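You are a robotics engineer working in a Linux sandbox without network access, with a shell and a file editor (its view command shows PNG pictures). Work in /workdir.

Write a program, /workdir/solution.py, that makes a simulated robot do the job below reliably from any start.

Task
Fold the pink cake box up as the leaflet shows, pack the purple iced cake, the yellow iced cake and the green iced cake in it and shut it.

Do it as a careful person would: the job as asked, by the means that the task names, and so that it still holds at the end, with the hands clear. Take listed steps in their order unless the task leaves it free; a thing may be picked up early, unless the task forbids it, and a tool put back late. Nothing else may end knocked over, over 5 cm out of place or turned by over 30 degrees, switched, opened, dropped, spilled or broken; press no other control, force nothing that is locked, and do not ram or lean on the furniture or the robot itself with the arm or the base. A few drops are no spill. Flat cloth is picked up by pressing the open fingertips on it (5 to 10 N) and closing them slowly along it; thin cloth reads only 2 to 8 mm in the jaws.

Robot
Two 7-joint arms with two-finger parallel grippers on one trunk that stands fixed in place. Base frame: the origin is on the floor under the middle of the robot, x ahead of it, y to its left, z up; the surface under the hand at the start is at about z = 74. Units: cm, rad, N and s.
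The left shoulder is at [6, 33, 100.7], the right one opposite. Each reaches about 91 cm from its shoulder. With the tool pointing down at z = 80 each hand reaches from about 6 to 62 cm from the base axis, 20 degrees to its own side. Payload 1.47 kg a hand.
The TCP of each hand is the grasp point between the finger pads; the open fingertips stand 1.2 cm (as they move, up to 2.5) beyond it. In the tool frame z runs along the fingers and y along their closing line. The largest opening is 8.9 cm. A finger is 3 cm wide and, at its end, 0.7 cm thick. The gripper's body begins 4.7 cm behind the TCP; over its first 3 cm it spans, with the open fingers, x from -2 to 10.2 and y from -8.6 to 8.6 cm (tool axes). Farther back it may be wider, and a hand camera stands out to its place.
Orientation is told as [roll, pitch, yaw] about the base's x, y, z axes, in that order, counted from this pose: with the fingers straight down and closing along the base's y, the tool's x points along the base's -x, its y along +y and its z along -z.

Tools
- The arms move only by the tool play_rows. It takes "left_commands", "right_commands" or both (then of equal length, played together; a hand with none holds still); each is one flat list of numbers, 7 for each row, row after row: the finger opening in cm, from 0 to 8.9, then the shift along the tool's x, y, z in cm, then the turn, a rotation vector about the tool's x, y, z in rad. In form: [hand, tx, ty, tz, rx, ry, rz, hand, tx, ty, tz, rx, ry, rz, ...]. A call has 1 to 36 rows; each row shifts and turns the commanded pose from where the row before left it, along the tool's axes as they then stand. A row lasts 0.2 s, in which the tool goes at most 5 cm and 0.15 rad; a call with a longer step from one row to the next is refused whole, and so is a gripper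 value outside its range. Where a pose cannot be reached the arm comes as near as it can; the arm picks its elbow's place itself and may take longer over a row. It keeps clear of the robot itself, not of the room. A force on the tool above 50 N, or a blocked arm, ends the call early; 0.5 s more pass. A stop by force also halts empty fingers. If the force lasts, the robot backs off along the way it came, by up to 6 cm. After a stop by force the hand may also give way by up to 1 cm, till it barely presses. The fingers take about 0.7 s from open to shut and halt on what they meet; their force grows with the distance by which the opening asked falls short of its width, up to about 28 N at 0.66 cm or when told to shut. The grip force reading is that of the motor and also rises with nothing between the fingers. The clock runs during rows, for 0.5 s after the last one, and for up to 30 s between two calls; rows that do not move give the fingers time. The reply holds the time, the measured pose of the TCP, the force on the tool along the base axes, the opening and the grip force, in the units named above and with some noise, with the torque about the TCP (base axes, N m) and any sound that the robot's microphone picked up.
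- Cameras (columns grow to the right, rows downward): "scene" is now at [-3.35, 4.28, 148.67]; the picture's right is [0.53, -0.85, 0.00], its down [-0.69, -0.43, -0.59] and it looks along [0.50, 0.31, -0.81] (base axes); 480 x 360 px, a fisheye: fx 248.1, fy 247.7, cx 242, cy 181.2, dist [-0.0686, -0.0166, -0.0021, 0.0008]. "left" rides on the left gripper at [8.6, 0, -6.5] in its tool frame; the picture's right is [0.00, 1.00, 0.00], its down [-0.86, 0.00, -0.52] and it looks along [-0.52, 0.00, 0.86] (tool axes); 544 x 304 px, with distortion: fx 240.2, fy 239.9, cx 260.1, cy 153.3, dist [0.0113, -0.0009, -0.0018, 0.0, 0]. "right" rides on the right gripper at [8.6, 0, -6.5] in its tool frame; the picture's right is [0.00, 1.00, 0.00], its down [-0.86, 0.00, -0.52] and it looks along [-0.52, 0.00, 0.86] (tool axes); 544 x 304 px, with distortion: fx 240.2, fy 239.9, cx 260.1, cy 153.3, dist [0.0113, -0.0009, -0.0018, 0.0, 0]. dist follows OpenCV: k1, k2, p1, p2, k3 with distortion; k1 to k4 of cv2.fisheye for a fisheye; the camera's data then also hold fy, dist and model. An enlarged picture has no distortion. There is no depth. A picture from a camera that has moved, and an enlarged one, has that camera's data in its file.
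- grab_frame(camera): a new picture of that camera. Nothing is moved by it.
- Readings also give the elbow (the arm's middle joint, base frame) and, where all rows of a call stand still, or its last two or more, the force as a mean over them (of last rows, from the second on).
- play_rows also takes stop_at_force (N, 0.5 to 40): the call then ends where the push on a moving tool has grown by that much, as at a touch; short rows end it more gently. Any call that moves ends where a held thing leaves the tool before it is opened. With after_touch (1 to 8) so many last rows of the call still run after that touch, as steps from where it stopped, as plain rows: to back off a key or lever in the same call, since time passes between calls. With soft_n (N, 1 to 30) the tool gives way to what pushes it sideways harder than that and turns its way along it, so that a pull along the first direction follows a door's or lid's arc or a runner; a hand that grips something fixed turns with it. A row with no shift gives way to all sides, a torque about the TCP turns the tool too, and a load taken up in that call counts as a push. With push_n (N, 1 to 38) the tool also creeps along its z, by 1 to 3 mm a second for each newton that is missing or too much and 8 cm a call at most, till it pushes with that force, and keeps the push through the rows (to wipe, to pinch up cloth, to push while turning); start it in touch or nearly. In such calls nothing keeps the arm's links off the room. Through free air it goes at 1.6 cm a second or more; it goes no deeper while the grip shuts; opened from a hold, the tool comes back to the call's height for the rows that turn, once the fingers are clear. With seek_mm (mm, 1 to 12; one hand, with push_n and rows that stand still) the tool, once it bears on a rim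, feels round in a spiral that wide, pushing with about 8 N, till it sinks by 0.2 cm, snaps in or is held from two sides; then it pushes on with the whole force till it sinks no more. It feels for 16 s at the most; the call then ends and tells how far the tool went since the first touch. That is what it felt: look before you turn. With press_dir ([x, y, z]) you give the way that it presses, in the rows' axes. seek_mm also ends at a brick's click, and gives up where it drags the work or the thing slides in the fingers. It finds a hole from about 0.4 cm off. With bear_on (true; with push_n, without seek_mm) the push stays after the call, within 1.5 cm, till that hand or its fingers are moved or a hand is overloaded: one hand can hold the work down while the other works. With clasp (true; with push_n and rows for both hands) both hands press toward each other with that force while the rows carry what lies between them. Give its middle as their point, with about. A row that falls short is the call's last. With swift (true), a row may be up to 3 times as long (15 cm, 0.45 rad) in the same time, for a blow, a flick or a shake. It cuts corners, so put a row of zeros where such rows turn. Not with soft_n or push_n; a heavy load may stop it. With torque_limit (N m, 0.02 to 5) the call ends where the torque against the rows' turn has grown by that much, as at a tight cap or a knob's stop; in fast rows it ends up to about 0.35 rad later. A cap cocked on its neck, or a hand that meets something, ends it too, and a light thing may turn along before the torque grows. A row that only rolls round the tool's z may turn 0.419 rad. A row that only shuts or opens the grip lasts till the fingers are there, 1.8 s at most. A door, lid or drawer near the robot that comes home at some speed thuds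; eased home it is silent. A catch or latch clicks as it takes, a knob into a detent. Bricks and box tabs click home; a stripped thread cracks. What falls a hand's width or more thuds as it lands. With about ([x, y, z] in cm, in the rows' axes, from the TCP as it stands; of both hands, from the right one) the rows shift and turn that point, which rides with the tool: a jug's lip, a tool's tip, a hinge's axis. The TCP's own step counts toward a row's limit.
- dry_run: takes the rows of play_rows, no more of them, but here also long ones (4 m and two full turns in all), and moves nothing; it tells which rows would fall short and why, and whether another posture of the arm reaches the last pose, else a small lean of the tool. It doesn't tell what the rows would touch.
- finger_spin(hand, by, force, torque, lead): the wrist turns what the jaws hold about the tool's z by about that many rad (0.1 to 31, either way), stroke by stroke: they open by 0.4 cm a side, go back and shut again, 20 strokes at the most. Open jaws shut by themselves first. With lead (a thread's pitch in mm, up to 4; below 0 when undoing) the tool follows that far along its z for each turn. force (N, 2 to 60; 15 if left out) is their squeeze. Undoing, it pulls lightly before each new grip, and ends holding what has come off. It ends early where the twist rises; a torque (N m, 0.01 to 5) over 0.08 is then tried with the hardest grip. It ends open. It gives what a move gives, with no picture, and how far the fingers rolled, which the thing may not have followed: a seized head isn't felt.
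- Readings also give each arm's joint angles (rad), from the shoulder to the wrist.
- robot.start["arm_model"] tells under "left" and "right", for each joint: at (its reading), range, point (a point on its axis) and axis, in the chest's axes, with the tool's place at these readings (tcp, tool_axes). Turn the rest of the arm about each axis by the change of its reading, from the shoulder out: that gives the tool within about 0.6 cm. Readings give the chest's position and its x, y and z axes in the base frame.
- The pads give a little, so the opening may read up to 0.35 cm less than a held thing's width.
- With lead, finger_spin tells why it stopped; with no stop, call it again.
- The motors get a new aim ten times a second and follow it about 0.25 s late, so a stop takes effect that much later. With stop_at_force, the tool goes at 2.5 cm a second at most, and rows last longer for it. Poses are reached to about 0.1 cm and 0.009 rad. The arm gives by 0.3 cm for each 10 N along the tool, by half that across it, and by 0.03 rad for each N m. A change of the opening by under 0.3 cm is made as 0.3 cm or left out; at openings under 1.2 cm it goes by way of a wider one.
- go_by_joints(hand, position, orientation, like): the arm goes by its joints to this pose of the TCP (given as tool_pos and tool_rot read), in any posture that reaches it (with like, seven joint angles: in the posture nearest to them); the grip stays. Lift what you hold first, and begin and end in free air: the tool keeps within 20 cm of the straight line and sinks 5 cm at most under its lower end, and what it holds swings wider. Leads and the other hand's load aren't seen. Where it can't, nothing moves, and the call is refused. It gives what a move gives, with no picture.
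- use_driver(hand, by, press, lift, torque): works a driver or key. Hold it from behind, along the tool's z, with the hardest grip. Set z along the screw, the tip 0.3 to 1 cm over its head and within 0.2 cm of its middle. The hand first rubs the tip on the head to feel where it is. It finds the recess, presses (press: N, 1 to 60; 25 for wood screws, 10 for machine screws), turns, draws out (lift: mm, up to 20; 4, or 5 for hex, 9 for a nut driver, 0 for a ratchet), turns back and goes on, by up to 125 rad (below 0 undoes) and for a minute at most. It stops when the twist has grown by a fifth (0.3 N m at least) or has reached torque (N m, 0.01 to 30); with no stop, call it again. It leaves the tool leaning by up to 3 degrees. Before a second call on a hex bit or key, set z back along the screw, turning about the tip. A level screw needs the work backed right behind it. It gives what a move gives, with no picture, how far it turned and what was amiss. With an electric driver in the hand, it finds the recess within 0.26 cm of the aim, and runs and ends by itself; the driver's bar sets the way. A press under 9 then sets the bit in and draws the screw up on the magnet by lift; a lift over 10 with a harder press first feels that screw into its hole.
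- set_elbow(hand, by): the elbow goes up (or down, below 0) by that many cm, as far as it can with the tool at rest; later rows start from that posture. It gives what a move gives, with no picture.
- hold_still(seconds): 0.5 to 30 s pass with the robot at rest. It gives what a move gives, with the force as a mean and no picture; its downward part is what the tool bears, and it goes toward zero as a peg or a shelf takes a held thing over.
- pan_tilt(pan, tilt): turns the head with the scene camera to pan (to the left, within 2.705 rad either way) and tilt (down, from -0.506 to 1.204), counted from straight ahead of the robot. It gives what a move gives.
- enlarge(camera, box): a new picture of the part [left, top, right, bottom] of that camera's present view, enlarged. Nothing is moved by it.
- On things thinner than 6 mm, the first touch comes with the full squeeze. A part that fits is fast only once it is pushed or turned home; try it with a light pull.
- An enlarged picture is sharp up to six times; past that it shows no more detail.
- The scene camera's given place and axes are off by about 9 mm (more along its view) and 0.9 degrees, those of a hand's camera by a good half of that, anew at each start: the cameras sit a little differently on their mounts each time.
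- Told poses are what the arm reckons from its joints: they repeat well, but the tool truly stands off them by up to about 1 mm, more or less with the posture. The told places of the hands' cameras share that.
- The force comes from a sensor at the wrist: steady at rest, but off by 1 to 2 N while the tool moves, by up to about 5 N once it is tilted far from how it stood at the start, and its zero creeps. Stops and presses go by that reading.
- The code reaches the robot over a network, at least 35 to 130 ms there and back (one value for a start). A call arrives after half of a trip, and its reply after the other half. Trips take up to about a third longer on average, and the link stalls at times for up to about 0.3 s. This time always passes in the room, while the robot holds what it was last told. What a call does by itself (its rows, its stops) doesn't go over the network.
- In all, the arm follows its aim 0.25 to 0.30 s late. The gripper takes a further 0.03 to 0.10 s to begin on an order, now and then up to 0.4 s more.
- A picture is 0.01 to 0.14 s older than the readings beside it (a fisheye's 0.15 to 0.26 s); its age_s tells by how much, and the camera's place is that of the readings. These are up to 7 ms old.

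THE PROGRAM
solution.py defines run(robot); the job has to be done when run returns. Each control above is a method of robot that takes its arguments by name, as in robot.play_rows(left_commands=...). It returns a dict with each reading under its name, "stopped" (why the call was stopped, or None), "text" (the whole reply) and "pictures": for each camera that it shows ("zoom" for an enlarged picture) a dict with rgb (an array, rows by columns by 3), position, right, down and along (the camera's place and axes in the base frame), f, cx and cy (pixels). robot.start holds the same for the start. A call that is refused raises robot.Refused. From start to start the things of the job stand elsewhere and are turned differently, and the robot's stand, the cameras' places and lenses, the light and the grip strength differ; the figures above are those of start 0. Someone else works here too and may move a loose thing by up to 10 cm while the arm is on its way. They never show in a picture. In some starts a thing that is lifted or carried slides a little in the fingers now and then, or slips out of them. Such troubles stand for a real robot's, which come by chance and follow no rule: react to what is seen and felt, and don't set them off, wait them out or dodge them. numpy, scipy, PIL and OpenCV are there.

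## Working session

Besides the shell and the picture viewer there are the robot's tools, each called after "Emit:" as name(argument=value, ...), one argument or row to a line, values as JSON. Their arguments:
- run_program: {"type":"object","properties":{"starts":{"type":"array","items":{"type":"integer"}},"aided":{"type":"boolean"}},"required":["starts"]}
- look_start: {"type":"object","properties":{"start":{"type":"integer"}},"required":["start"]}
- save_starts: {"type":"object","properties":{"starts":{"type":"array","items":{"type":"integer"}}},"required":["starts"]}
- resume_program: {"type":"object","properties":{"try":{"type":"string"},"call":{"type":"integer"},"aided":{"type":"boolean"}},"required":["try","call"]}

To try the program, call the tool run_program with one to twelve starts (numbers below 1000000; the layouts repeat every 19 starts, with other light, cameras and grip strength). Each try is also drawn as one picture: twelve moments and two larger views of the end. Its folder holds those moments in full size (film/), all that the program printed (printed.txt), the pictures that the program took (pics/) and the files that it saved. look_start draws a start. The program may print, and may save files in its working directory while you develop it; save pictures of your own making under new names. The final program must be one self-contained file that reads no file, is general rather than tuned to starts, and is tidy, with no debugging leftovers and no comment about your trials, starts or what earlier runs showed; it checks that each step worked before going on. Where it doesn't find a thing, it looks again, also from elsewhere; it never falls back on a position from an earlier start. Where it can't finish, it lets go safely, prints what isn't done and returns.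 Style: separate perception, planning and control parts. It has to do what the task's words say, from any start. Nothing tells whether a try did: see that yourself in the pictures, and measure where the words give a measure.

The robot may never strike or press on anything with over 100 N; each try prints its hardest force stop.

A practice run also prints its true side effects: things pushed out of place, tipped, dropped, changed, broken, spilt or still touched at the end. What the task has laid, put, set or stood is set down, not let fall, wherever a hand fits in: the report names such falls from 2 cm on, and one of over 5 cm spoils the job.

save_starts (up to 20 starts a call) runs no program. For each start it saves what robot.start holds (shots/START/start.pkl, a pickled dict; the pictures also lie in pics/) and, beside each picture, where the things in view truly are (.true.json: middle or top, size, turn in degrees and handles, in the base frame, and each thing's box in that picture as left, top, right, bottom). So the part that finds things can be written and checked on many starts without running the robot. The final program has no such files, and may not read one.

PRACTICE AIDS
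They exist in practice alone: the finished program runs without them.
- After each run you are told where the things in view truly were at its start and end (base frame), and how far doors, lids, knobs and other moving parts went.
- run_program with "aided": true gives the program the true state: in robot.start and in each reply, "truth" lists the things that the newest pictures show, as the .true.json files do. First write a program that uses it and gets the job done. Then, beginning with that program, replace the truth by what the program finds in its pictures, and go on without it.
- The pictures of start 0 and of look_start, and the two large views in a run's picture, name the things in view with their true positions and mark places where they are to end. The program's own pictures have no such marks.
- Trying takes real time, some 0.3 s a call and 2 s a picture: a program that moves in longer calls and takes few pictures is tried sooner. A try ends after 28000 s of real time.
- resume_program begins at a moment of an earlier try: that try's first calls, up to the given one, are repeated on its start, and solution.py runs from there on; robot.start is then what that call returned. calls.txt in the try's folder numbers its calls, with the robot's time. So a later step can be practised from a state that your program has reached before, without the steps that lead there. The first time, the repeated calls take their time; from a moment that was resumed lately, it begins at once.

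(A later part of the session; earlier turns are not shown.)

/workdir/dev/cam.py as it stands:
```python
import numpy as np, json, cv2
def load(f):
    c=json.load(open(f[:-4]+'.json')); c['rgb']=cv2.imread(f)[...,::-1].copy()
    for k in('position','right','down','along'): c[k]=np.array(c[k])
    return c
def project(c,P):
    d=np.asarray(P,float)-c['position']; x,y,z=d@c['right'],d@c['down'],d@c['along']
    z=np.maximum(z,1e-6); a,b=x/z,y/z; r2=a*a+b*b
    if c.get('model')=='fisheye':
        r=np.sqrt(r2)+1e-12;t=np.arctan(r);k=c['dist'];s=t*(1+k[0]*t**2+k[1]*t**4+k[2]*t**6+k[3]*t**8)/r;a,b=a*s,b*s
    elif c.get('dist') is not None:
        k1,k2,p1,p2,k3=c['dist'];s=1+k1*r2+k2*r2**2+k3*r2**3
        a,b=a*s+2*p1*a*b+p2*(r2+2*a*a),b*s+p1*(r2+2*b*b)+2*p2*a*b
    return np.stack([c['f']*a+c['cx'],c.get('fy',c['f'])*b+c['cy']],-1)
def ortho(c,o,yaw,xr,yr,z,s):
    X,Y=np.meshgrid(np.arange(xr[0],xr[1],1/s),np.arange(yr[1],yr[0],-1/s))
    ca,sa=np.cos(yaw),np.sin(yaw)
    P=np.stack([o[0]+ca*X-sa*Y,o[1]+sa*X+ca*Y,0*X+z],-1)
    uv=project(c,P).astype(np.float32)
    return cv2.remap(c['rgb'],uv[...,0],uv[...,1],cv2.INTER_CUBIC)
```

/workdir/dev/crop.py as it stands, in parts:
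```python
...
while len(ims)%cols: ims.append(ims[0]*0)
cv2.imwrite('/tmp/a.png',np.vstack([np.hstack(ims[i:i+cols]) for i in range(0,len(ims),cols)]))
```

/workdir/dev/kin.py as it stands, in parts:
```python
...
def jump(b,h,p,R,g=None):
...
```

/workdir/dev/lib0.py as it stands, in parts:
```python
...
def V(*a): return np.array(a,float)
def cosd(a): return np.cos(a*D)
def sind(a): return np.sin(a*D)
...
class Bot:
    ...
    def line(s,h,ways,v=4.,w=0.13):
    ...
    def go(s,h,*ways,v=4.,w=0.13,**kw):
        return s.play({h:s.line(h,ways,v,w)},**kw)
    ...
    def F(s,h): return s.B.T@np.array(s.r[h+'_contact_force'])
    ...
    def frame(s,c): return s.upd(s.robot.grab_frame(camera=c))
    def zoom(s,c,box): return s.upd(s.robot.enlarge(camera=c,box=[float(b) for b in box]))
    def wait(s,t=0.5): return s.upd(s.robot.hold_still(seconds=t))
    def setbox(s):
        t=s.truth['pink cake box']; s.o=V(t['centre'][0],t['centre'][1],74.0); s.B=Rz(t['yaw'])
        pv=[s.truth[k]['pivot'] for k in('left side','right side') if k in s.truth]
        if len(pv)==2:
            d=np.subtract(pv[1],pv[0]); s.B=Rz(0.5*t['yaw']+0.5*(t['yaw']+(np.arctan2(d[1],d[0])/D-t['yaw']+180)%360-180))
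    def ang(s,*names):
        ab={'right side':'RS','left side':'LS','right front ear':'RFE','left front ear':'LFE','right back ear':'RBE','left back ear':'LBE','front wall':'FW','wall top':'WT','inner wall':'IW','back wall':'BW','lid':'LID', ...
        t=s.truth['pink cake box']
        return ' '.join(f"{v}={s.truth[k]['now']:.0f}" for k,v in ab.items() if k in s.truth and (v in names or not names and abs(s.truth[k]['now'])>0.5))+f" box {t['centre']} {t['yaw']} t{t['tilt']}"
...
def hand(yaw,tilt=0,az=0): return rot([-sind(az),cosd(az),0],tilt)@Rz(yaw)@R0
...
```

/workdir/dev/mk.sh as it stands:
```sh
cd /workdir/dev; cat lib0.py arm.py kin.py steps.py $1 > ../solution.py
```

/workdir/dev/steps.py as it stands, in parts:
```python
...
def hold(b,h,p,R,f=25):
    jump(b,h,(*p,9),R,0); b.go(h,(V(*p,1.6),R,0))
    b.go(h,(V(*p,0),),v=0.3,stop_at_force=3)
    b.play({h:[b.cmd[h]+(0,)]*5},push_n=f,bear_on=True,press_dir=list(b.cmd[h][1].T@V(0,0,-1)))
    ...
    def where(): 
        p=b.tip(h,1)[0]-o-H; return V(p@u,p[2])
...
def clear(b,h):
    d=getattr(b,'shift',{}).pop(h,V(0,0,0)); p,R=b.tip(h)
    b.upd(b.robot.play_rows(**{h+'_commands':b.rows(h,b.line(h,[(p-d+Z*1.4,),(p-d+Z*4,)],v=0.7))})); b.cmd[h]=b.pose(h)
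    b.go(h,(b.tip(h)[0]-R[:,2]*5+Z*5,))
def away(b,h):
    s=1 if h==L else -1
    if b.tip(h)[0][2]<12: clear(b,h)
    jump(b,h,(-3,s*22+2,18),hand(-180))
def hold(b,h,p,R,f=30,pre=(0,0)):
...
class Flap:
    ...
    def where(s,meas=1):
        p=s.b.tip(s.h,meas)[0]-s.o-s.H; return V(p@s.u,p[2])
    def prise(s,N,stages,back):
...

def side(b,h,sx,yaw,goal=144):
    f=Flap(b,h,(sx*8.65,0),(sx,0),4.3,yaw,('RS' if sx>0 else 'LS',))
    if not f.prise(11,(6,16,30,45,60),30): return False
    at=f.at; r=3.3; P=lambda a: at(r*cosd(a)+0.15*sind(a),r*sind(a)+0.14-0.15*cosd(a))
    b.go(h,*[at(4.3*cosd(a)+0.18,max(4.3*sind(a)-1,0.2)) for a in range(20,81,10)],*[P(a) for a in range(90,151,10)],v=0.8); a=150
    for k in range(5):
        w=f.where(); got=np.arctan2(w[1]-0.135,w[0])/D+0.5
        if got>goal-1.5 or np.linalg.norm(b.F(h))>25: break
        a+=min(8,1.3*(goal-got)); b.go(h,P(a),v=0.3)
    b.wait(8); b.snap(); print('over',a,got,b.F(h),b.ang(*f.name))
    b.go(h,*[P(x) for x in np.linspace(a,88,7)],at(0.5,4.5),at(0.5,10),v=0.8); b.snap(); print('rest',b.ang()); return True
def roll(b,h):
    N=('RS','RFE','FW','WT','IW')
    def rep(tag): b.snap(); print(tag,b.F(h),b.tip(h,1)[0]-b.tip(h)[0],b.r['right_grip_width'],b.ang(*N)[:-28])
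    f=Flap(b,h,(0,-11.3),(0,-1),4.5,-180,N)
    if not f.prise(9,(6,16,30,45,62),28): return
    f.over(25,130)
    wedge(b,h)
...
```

Emit:
resume_program(
  try="041_start18",
  call=193,
  aided=true,
)

```text
start 18: the program ran to its end; ended at 364 s after 14 calls; force stops 0; side effects: none; picture: runs/042_start18/film.png
truly, at the start (base frame, cm): pink cake box middle [47.5, 12.4, 74.1], turned -70.0 degrees; purple iced cake middle [45.3, 31.1, 75.2], turned -51.0 degrees; pink cake box inside top [47.7, 12.4, 74.3], turned -70.0 degrees; yellow iced cake middle [38.7, 41.2, 75.2], turned -82.0 degrees; green iced cake middle [50.7, -7.1, 75.2], turned -174.0 degrees; pink cake box left back ear middle [52.0, 25.5, 74.1], turned to 0.0 degrees (shut 90.0, open 0.0); pink cake box left side middle [43.8, 22.5, 74.1], turned to 0.0 degrees (shut 90.0, open 0.0); pink cake box left lid wing middle [60.5, 27.6, 74.1], turned to 0.0 degrees (shut 90.0, open 0.0); pink cake box right front ear middle [42.8, -0.9, 74.1], turned to -0.0 degrees (shut 90.0, open 0.0); pink cake box left front ear middle [35.3, 19.4, 74.1], turned to -0.0 degrees (shut 90.0, open 0.0); pink cake box right side middle [51.3, 2.2, 74.1], turned to 0.0 degrees (shut 90.0, open 0.0); pink cake box front wall middle [39.2, 9.3, 74.1], turned to -0.0 degrees (shut 90.0, open 0.0); pink cake box wall top middle [36.9, 8.5, 74.1], turned to -0.0 degrees (shut 90.0, open 0.0); pink cake box inner wall middle [34.6, 7.6, 74.1], turned to 0.0 degrees (shut 90.0, open 0.0); pink cake box right back ear middle [59.5, 5.3, 74.1], turned to 0.0 degrees (shut 90.0, open 0.0); pink cake box back wall middle [55.8, 15.4, 74.1], turned to -0.0 degrees (shut 90.0, open 0.0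)
truly, at the end (base frame, cm): pink cake box middle [47.8, 3.4, 74.1], turned 0.0 degrees; purple iced cake middle [47.9, 41.0, 75.2], turned -51.0 degrees; pink cake box inside top [47.8, 3.5, 74.3], turned 0.0 degrees; yellow iced cake middle [38.7, 41.2, 75.2], turned -82.0 degrees; green iced cake middle [30.9, -28.0, 75.2], turned -174.0 degrees; pink cake box lid flap middle [47.9, 28.3, 74.2], turned to -0.0 degrees (shut 90.0, open 0.0); pink cake box wall top middle [47.8, -3.0, 78.5], turned to 80.8 degrees (shut 90.0, open 0.0); pink cake box lid middle [47.9, 20.5, 74.2], turned to -0.0 degrees (shut 90.0, open 0.0); pink cake box left lid wing middle [38.1, 20.8, 74.2], turned to 0.0 degrees (shut 90.0, open 0.0); pink cake box front wall middle [47.8, -3.3, 76.3], turned to 89.4 degrees (shut 90.0, open 0.0); pink cake box inner wall middle [47.8, -2.6, 76.4], turned to 98.1 degrees (shut 90.0, open 0.0); pink cake box left front ear middle [41.9, -3.0, 76.3], turned to 89.5 degrees (shut 90.0, open 0.0); pink cake box right front ear middle [53.8, -3.0, 76.3], turned to 89.6 degrees (shut 90.0, open 0.0); pink cake box right lid wing middle [57.7, 20.7, 74.2], turned to 0.0 degrees (shut 90.0, open 0.0); pink cake box back wall middle [47.9, 12.2, 74.2], turned to 0.0 degrees (shut 90.0, open 0.0); pink cake box left back ear middle [41.6, 9.9, 76.3], turned to 85.8 degrees (shut 90.0, open 0.0)
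truly, parts that move: pink cake box left back ear turns from 90 (shut) to 0 (open) degrees: 0 at the start, 0 to 85.8 on the way, 85.8 at the end; pink cake box left side turns from 90 (shut) to 0 (open) degrees: 0 at the start, 0 to 90 on the way, 90 at the end; pink cake box left lid wing turns from 90 (shut) to 0 (open) degrees: 0 at the start, 0 to 0 on the way, 0 at the end; pink cake box right front ear turns from 90 (shut) to 0 (open) degrees: -0 at the start, -0 to 90 on the way, 89.6 at the end; pink cake box left front ear turns from 90 (shut) to 0 (open) degrees: -0 at the start, -0 to 89.5 on the way, 89.5 at the end; pink cake box right side turns from 90 (shut) to 0 (open) degrees: 0 at the start, 0 to 90.1 on the way, 90.1 at the end; pink cake box front wall turns from 90 (shut) to 0 (open) degrees: -0 at the start, -0 to 90.6 on the way, 89.4 at the end; pink cake box wall top turns from 90 (shut) to 0 (open) degrees: -0 at the start, -0 to 98.3 on the way, 80.8 at the end
start RS=90 LS=90 RFE=90 LFE=90 RBE=86 LBE=86 FW=89 WT=81 IW=98 box [48.3, 3.2, 74.1] 0.0 t0
jump left [ 0.59 -0.05 -0.    2.45  2.3  -0.4  -1.82] [0.476, -0.049, 0.113, 2.456, 2.295, -0.387, -1.813] None low 87.61837471060674 87.61837471060674 87.98517234132001
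back wall [47.9, 10.0, 74.1] [47.9, 12.2, 74.2] None
wall top [47.8, -3.3, 78.4] [47.8, -3.0, 78.5] None
right back ear [56.5, 9.7, 76.4] [54.1, 9.8, 76.3] None
left back ear [39.2, 9.7, 76.4] [41.6, 9.9, 76.3] None
inner wall [47.8, -2.7, 78.6] [47.8, -2.6, 76.4] None
front wall [47.8, -3.3, 74.1] [47.8, -3.3, 76.3] None
right side [56.5, 3.3, 74.1] [56.5, 3.3, 76.3] None
left side [39.2, 3.4, 74.1] [39.2, 3.4, 76.3] None
right front ear [56.5, -3.0, 76.4] [53.8, -3.0, 76.3] None
lid [47.9, 14.3, 74.2] [47.9, 20.5, 74.2] None
left lid wing [39.7, 20.5, 74.2] [38.1, 20.8, 74.2] None
left front ear [39.2, -2.9, 76.4] [41.9, -3.0, 76.3] None
lid flap [47.9, 26.6, 74.2] [47.9, 28.3, 74.2] None
right lid wing [56.1, 20.5, 74.2] [57.7, 20.7, 74.2] None
end RS=90 LS=90 RFE=90 LFE=90 RBE=86 LBE=86 FW=89 WT=81 IW=98 box [47.8, 3.4, 74.1] 0.0 t0
```

```bash
cd /workdir; ls runs/042_start18/pics | tail -8; python - <<'EOF'
import sys; sys.path.insert(0,'dev')
from cam import *
import glob
f=sorted(glob.glob('runs/042_start18/pics/*zoom.png'))[-2]
c=load(f); s=30
im=ortho(c,(47.85,3.35),0,(-14,14),(4,29),74.27,s)[...,::-1].copy()
im=(255*(im/255.)**0.7).astype('uint8')
for x in range(-14,15,2):
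    cv2.line(im,((x+14)*s,0),((x+14)*s,8),(0,255,255)); cv2.putText(im,str(x),((x+14)*s-8,20),0,0.4,(0,255,255))
for y in range(4,30,2):
    cv2.line(im,(0,(29-y)*s),(8,(29-y)*s),(0,255,255)); cv2.putText(im,str(y),(10,(29-y)*s+4),0,0.4,(0,255,255))
lf=cv2.imread('/tmp/leaf.png')
cv2.imwrite('/tmp/a.png',im)
EOF
```

```text
237_zoom.json
237_zoom.png
244_left.json
244_left.png
245_zoom.json
245_zoom.png
250_zoom.json
250_zoom.png[ WARN:0@0.231] global loadsave.cpp:275 findDecoder imread_('/tmp/leaf.png'): can't open/read file: check file path/integrity
```

View /tmp/a.png

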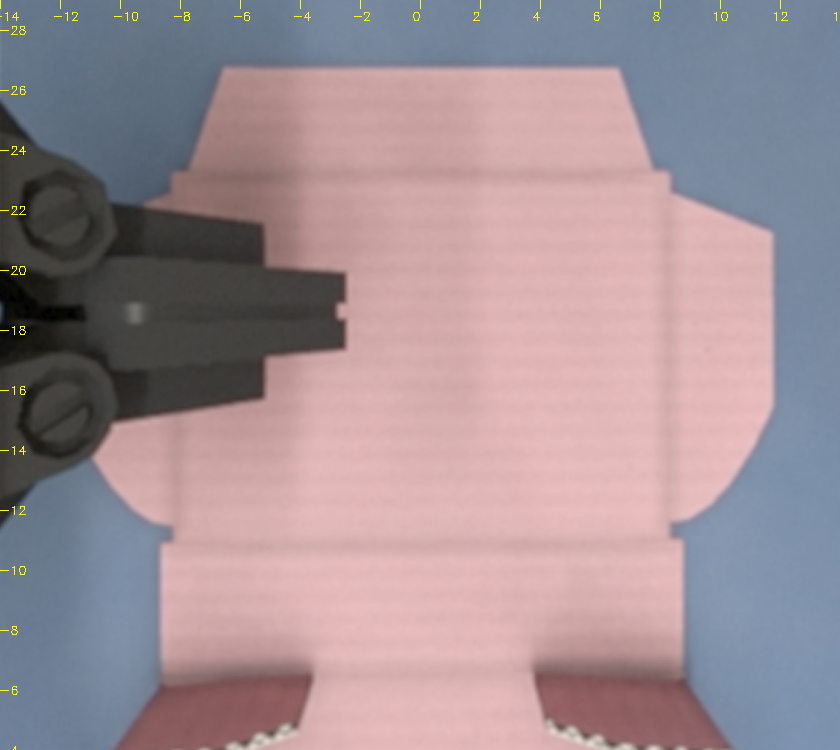

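```bash
cd /workdir
tail -1 runs/042_start18/calls.txt; python - <<'EOF'
s=open('dev/steps.py').read()
i=s.index("def side("); j=s.index("def roll(")
s=s[:i]+'''def side(b,h,sx,yaw): return fold(b,h,(sx*8.65,0),(sx,0),4.3,yaw,144,11,'RS' if sx>0 else 'LS')
def fold(b,h,H,u,Lp,yaw,goal,N,name):
    f=Flap(b,h,H,u,Lp,yaw,(name,))
    if not f.prise(N,(6,16,30,45,60),30): return False
    at=f.at; r=Lp-0.9; P=lambda a: at(r*cosd(a)+0.15*sind(a),r*sind(a)+0.14-0.15*cosd(a)); a=goal+4
    b.go(h,*[at(Lp*cosd(a)+0.18,max(Lp*sind(a)-0.9,0.2)) for a in range(20,81,10)],*[P(x) for x in np.linspace(90,a,8)],v=0.8)
    for k in range(5):
        w=f.where(); got=np.arctan2(w[1]-0.135,w[0])/D%360+0.5
        if got>goal-1.5 or np.linalg.norm(b.F(h))>25: break
        a+=min(8,1.3*(goal-got)); b.go(h,P(a),v=0.3)
    b.wait(8); b.snap(); print('over',a,got,b.F(h),b.ang(*f.name))
    e=goal*0.6; b.go(h,*[P(x) for x in np.linspace(a,e,7)],at(Lp*cosd(e)+0.4,Lp+0.3),at(Lp*cosd(e)+0.4,10),v=0.8); b.snap(); print('rest',b.ang()); return True
'''+s[j:]
open('dev/steps.py','w').write(s)
EOF
cat > dev/e16.py <<'EOF'
def run(robot):
    b=Bot(robot); b.o=V(0,0,74)
    b.sc=b.frame('scene')['pictures']['scene']
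    b.setbox()
    def snap(span=60,c=(0,12,2),tag=None,f=b.snap): f(span,c,tag)
    b.snap=snap
    def look(): b.snap(); b.setbox()
    hold(b,Rr,(2,17.5),hand(-180,45,-80),pre=(5,0)); look()
    if not fold(b,L,(-8.25,19),(-1,0),3.5,-90,150,11,'LW'): return
    jump(b,L,(-3,30,16),hand(-90)); clear(b,Rr); look()
    hold(b,Rr,(-2,17.5),hand(-180,45,-100),pre=(-5,0)); look()
    if not fold(b,L,(8.25,19),(1,0),3.5,-90,150,11,'RW'): return
    jump(b,L,(0,30,16),hand(-180)); clear(b,Rr); look()
    hold(b,Rr,(0,12.5),hand(-180,42,-90),pre=(0,-4)); look()
    if not fold(b,L,(0,23.25),(0,1),3.55,-180,174,9,'FL'): return
    jump(b,L,(0,30,16),hand(-180)); clear(b,Rr); away(b,Rr); look()
EOF
sh dev/mk.sh e16.py
```

```text
207 363.6 s enlarge
```

Emit:
resume_program(
  try="042_start18",
  call=206,
  aided=true,
)

```text
start 18: the program ran to its end; ended at 523 s after 89 calls; force stops 0; side effects: none; picture: runs/043_start18/film.png
truly, at the start (base frame, cm): pink cake box middle [47.5, 12.4, 74.1], turned -70.0 degrees; purple iced cake middle [45.3, 31.1, 75.2], turned -51.0 degrees; pink cake box inside top [47.7, 12.4, 74.3], turned -70.0 degrees; yellow iced cake middle [38.7, 41.2, 75.2], turned -82.0 degrees; green iced cake middle [50.7, -7.1, 75.2], turned -174.0 degrees; pink cake box left back ear middle [52.0, 25.5, 74.1], turned to 0.0 degrees (shut 90.0, open 0.0); pink cake box left side middle [43.8, 22.5, 74.1], turned to 0.0 degrees (shut 90.0, open 0.0); pink cake box left lid wing middle [60.5, 27.6, 74.1], turned to 0.0 degrees (shut 90.0, open 0.0); pink cake box right front ear middle [42.8, -0.9, 74.1], turned to -0.0 degrees (shut 90.0, open 0.0); pink cake box left front ear middle [35.3, 19.4, 74.1], turned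 to -0.0 degrees (shut 90.0, open 0.0); pink cake box right side middle [51.3, 2.2, 74.1], turned to 0.0 degrees (shut 90.0, open 0.0); pink cake box front wall middle [39.2, 9.3, 74.1], turned to -0.0 degrees (shut 90.0, open 0.0); pink cake box wall top middle [36.9, 8.5, 74.1], turned to -0.0 degrees (shut 90.0, open 0.0); pink cake box inner wall middle [34.6, 7.6, 74.1], turned to 0.0 degrees (shut 90.0, open 0.0); pink cake box right back ear middle [59.5, 5.3, 74.1], turned to 0.0 degrees (shut 90.0, open 0.0); pink cake box back wall middle [55.8, 15.4, 74.1], turned to -0.0 degrees (shut 90.0, open 0.0)
truly, at the end (base frame, cm): pink cake box middle [47.9, 3.6, 74.2], turned 0.0 degrees; purple iced cake middle [47.9, 41.0, 75.2], turned -51.0 degrees; pink cake box inside top [47.9, 3.8, 74.3], turned 0.0 degrees; yellow iced cake middle [38.7, 41.2, 75.2], turned -82.0 degrees; green iced cake middle [30.9, -28.0, 75.2], turned -174.0 degrees; pink cake box lid flap middle [48.1, 26.5, 75.8], turned to 103.2 degrees (shut 90.0, open 0.0); pink cake box wall top middle [47.9, -2.7, 78.5], turned to 80.9 degrees (shut 90.0, open 0.0); pink cake box lid middle [48.0, 20.7, 74.2], turned to 0.0 degrees (shut 90.0, open 0.0); pink cake box right lid wing middle [56.2, 21.0, 75.7], turned to 91.2 degrees (shut 90.0, open 0.0); pink cake box left lid wing middle [39.8, 21.0, 75.7], turned to 89.0 degrees (shut 90.0, open 0.0); pink cake box front wall middle [47.9, -3.1, 76.3], turned to 89.4 degrees (shut 90.0, open 0.0); pink cake box left front ear middle [42.0, -2.7, 76.3], turned to 89.5 degrees (shut 90.0, open 0.0); pink cake box inner wall middle [47.9, -2.4, 76.4], turned to 98.0 degrees (shut 90.0, open 0.0); pink cake box right front ear middle [53.8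, -2.8, 76.3], turned to 89.5 degrees (shut 90.0, open 0.0); napkin middle [53.1, -34.4, 75.9], its own corners [[51.6, -37.1, 74.0], [42.6, -32.7, 74.1], [51.8, -25.9, 74.6], [65.9, -41.5, 74.1]], 24% lying open; pink cake box left side middle [39.3, 3.7, 76.3], turned to 89.9 degrees (shut 90.0, open 0.0)
truly, parts that move: pink cake box left back ear turns from 90 (shut) to 0 (open) degrees: 0 at the start, 0 to 85.8 on the way, 85.7 at the end; pink cake box left side turns from 90 (shut) to 0 (open) degrees: 0 at the start, 0 to 90 on the way, 89.9 at the end; pink cake box left lid wing turns from 90 (shut) to 0 (open) degrees: 0 at the start, 0 to 150.3 on the way, 89 at the end; pink cake box right front ear turns from 90 (shut) to 0 (open) degrees: -0 at the start, -0 to 89.6 on the way, 89.5 at the end; pink cake box left front ear turns from 90 (shut) to 0 (open) degrees: -0 at the start, -0 to 89.5 on the way, 89.5 at the end; pink cake box right side turns from 90 (shut) to 0 (open) degrees: 0 at the start, 0 to 90.1 on the way, 90 at the end; pink cake box front wall turns from 90 (shut) to 0 (open) degrees: -0 at the start, -0 to 89.4 on the way, 89.4 at the end; pink cake box wall top turns from 90 (shut) to 0 (open) degrees: -0 at the start, -0 to 80.9 on the way, 80.9 at the end
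hold [ 5.1  1.6 30.1]
over 154 149.44978356134686 [-2.2  -1.21  1.6 ] LW=150 box [47.9, 3.5, 74.2] 0.0 t0
rest RS=90 LS=90 RFE=90 RBE=86 LBE=86 FW=89 WT=81 IW=98 LW=89 box [47.8, 3.5, 74.2] 0.0 t0
hold [-5.29 -1.82 30.4 ]
over 161.8153206760609 151.76933170118042 [1.6 0.8 3.1] RW=154 box [47.9, 3.6, 74.2] 0.0 t0
rest RS=90 LS=90 RFE=90 RBE=86 LBE=86 FW=89 WT=81 IW=98 LW=89 RW=91 box [47.9, 3.6, 74.2] 0.0 t0
hold [-1.39 -3.8  30.2 ]
over 188.03034666053924 172.96452613552486 [-3.32  5.39 11.  ] FL=172 box [48.0, 3.6, 74.2] 0.0 t0
rest RS=90 LS=90 RFE=90 RBE=86 LBE=86 FW=89 WT=81 IW=98 LW=89 RW=91 FL=103 box [48.0, 3.6, 74.2] 0.0 t0
```

```bash
cd /workdir; ls; ls dev runs | head -100; cat dev/lib0.py
```

```text
dev
pics
runs
shots
solution.py
start0
dev:
arm.py
cam.py
crop.py
e1.py
e10.py
e11.py
e12.py
e13.py
e14.py
e15.py
e16.py
e2.py
e3.py
e4.py
e5.py
e6.py
e7.py
e8.py
e9.py
kin.py
lib0.py
mk.sh
mont.py
steps.py

runs:
002_start0
003_start0
004_start9
005_start9
006_start9
007_start9
008_start9
009_start18
010_start18
011_start18
012_start18
013_start18
014_start18
015_start18
016_start18
017_start18
018_start18
019_start18
020_start18
021_start18
022_start18
023_start18
024_start18
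025_start18
026_start18
027_start18
028_start18
029_start18
030_start18
031_start18
032_start18
033_start18
034_start18
035_start18
036_start18
037_start18
038_start18
039_start18
040_start18
041_start18
042_start18
043_start18
import numpy as np, json, pickle, re
from scipy.spatial.transform import Rotation as Rot
np.set_printoptions(precision=2,suppress=True,linewidth=200)
R0=np.diag([-1.,1,-1])
D=np.pi/180
def rot(ax,a): return Rot.from_rotvec(np.array(ax,float)/np.linalg.norm(ax)*a*D).as_matrix()
def Rx(a): return rot([1,0,0],a)
def Ry(a): return rot([0,1,0],a)
def Rz(a): return rot([0,0,1],a)
def V(*a): return np.array(a,float)
def cosd(a): return np.cos(a*D)
def sind(a): return np.sin(a*D)
def tiplen(g): return -2.96+np.sqrt(30.25-(g/2-0.92)**2)
L,Rr='left','right'
class Bot:
    def __init__(s,robot):
        s.robot=robot; s.r=robot.start if 'left_tool_pos' in robot.start else robot.hold_still(seconds=0.5)
        s.g={h:(0 if s.r[h+'_gripper_force']>10 else min(8.9,s.r[h+'_grip_width'])) for h in(L,Rr)}
        s.truth={}; s.upd(s.r); s.cmd={h:s.pose(h) for h in (L,Rr)}; s.o=V(0,0,0); s.B=np.eye(3); s.n=0
    def upd(s,r):
        if 'left_tool_pos' in r: s.r=r
        for t in r.get('truth',[]) or []: s.truth[t['name'].replace('pink cake box ','')]=t
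        return r
    def pose(s,h):
        r=s.r
        return np.array(r[h+'_tool_pos']), Rot.from_euler('xyz',r[h+'_tool_rot']).as_matrix()@R0
    def rows(s,h,path):
        p,R=s.cmd[h]; out=[]
        for q,S,g in path:
            out+=[float(g)]+list(R.T@(q-p))+list(Rot.from_matrix(R.T@S).as_rotvec()); p,R=q,S
        return [float(v) for v in out]
    def tip(s,h,meas=False):
        p,R=s.pose(h) if meas else s.cmd[h]
        g=s.r[h+'_grip_width'] if meas else s.g[h]
        return s.B.T@(p+R[:,2]*tiplen(g)-s.o), s.B.T@R
    def line(s,h,ways,v=4.,w=0.13):
        # ways: (tip position in work frame, orientation in the work frame, opening)
        p,R=s.tip(h); g0=s.g[h]; path=[]
        for way in ways:
            q=np.array(way[0],float) if way[0] is not None else p; S=way[1] if len(way)>1 and way[1] is not None else R
            g=way[2] if len(way)>2 else g0
            rv=Rot.from_matrix(R.T@S).as_rotvec()
            n=int(max(np.linalg.norm(q-p)/v,np.linalg.norm(rv)/w,abs(g-g0)/2.5))+1
            for i in range(1,n+1):
                Ri=s.B@R@Rot.from_rotvec(rv*i/n).as_matrix(); gi=g0+(g-g0)*i/n
                path.append((s.o+s.B@(p+(q-p)*i/n)-Ri[:,2]*tiplen(gi),Ri,gi))
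            p,R,g0=q,S,g
        return path
    def play(s,paths,**kw):
        n=max(len(p) for p in paths.values())
        paths={h:p+[p[-1]]*(n-len(p)) for h,p in paths.items()}
        i=0;again=0
        while i<n:
            r=s.upd(s.robot.play_rows(**{h+'_commands':s.rows(h,p[i:i+36]) for h,p in paths.items()},**kw))
            for h,p in paths.items():
                q=p[i:i+36][-1]; s.cmd[h]=q[:2]; s.g[h]=q[2]
                m=s.pose(h); e=np.linalg.norm(m[0]-q[0]); a=Rot.from_matrix(m[1].T@q[1]).magnitude()
                if r['stopped'] or kw.get('push_n'): s.cmd[h]=m
                elif np.linalg.norm(r[h+'_contact_force'])<2.5 and (e>0.5 or a>0.04):
                    print('  SHORT',h,round(e,2),round(a,3),r[h+'_joint angles'],r['text'].split('\n')[-1][:200]); s.cmd[h]=m
            for ln in r['text'].split('\n'):
                if re.search('click|thud|sound|heard|crack',ln): print('  TEXT',ln)
            if r['stopped']:
                if 'held thing left' in r['stopped'] and again<4:
                    again+=1; print('  (left)',end=''); i+=int(re.search(r'row (\d+)',r['stopped']).group(1))-1; continue
                if 'as much as was asked' not in r['stopped']: print('  stopped:',r['stopped'])
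                break
            i+=36
        return r
    def go(s,h,*ways,v=4.,w=0.13,**kw):
        return s.play({h:s.line(h,ways,v,w)},**kw)
    def both(s,lw,rw,v=4.,w=0.13,**kw):
        return s.play({L:s.line(L,lw,v,w),Rr:s.line(Rr,rw,v,w)},**kw)
    def F(s,h): return s.B.T@np.array(s.r[h+'_contact_force'])
    def show(s,h,tag=''):
        print(tag,h[0],s.tip(h,True)[0],'e',s.tip(h,True)[0]-s.tip(h)[0],'F',s.F(h),'g',s.r[h+'_grip_width'])
    def frame(s,c): return s.upd(s.robot.grab_frame(camera=c))
    def zoom(s,c,box): return s.upd(s.robot.enlarge(camera=c,box=[float(b) for b in box]))
    def wait(s,t=0.5): return s.upd(s.robot.hold_still(seconds=t))
    def setbox(s):
        t=s.truth['pink cake box']; s.o=V(t['centre'][0],t['centre'][1],74.0); s.B=Rz(t['yaw'])
        pv=[s.truth[k]['pivot'] for k in('left side','right side') if k in s.truth]
        if len(pv)==2:
            d=np.subtract(pv[1],pv[0]); s.B=Rz(0.5*t['yaw']+0.5*(t['yaw']+(np.arctan2(d[1],d[0])/D-t['yaw']+180)%360-180))
    def ang(s,*names):
        ab={'right side':'RS','left side':'LS','right front ear':'RFE','left front ear':'LFE','right back ear':'RBE','left back ear':'LBE','front wall':'FW','wall top':'WT','inner wall':'IW','back wall':'BW','lid':'LID','left lid wing':'LW','right lid wing':'RW','lid flap':'FL'}
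        t=s.truth['pink cake box']
        return ' '.join(f"{v}={s.truth[k]['now']:.0f}" for k,v in ab.items() if k in s.truth and (v in names or not names and abs(s.truth[k]['now'])>0.5))+f" box {t['centre']} {t['yaw']} t{t['tilt']}"
    def snap(s,span=55,c=None,tag=None):
        pic=s.robot.start['pictures']['scene'] if not hasattr(s,'sc') else s.sc
        P=s.o+s.B@(V(0,3,2) if c is None else V(*c))
        d=P-pic['position']; x,y,z=d@pic['right'],d@pic['down'],d@pic['along']; r=np.hypot(x,y); t=np.arctan2(r,z); t*=1-0.0686*t*t
        u,v=pic['cx']+pic['f']*t*x/r,pic['cy']+pic['f']*t*y/r
        s.zoom('scene',[u-span,v-span,u+span,v+span])
        if tag is not None: print(tag,s.ang())
# orientation in the box frame: spin (0: closing along box x, camera to the box's front), lean toward azimuth az by tilt
def ori(spin=0,tilt=0,az=0):
    return rot([-sind(az),cosd(az),0],tilt)@Rz(90+spin)@R0

def hand(yaw,tilt=0,az=0): return rot([-sind(az),cosd(az),0],tilt)@Rz(yaw)@R0
def yawof(R): return np.arctan2(-R[1,0],-R[0,0])/D
```

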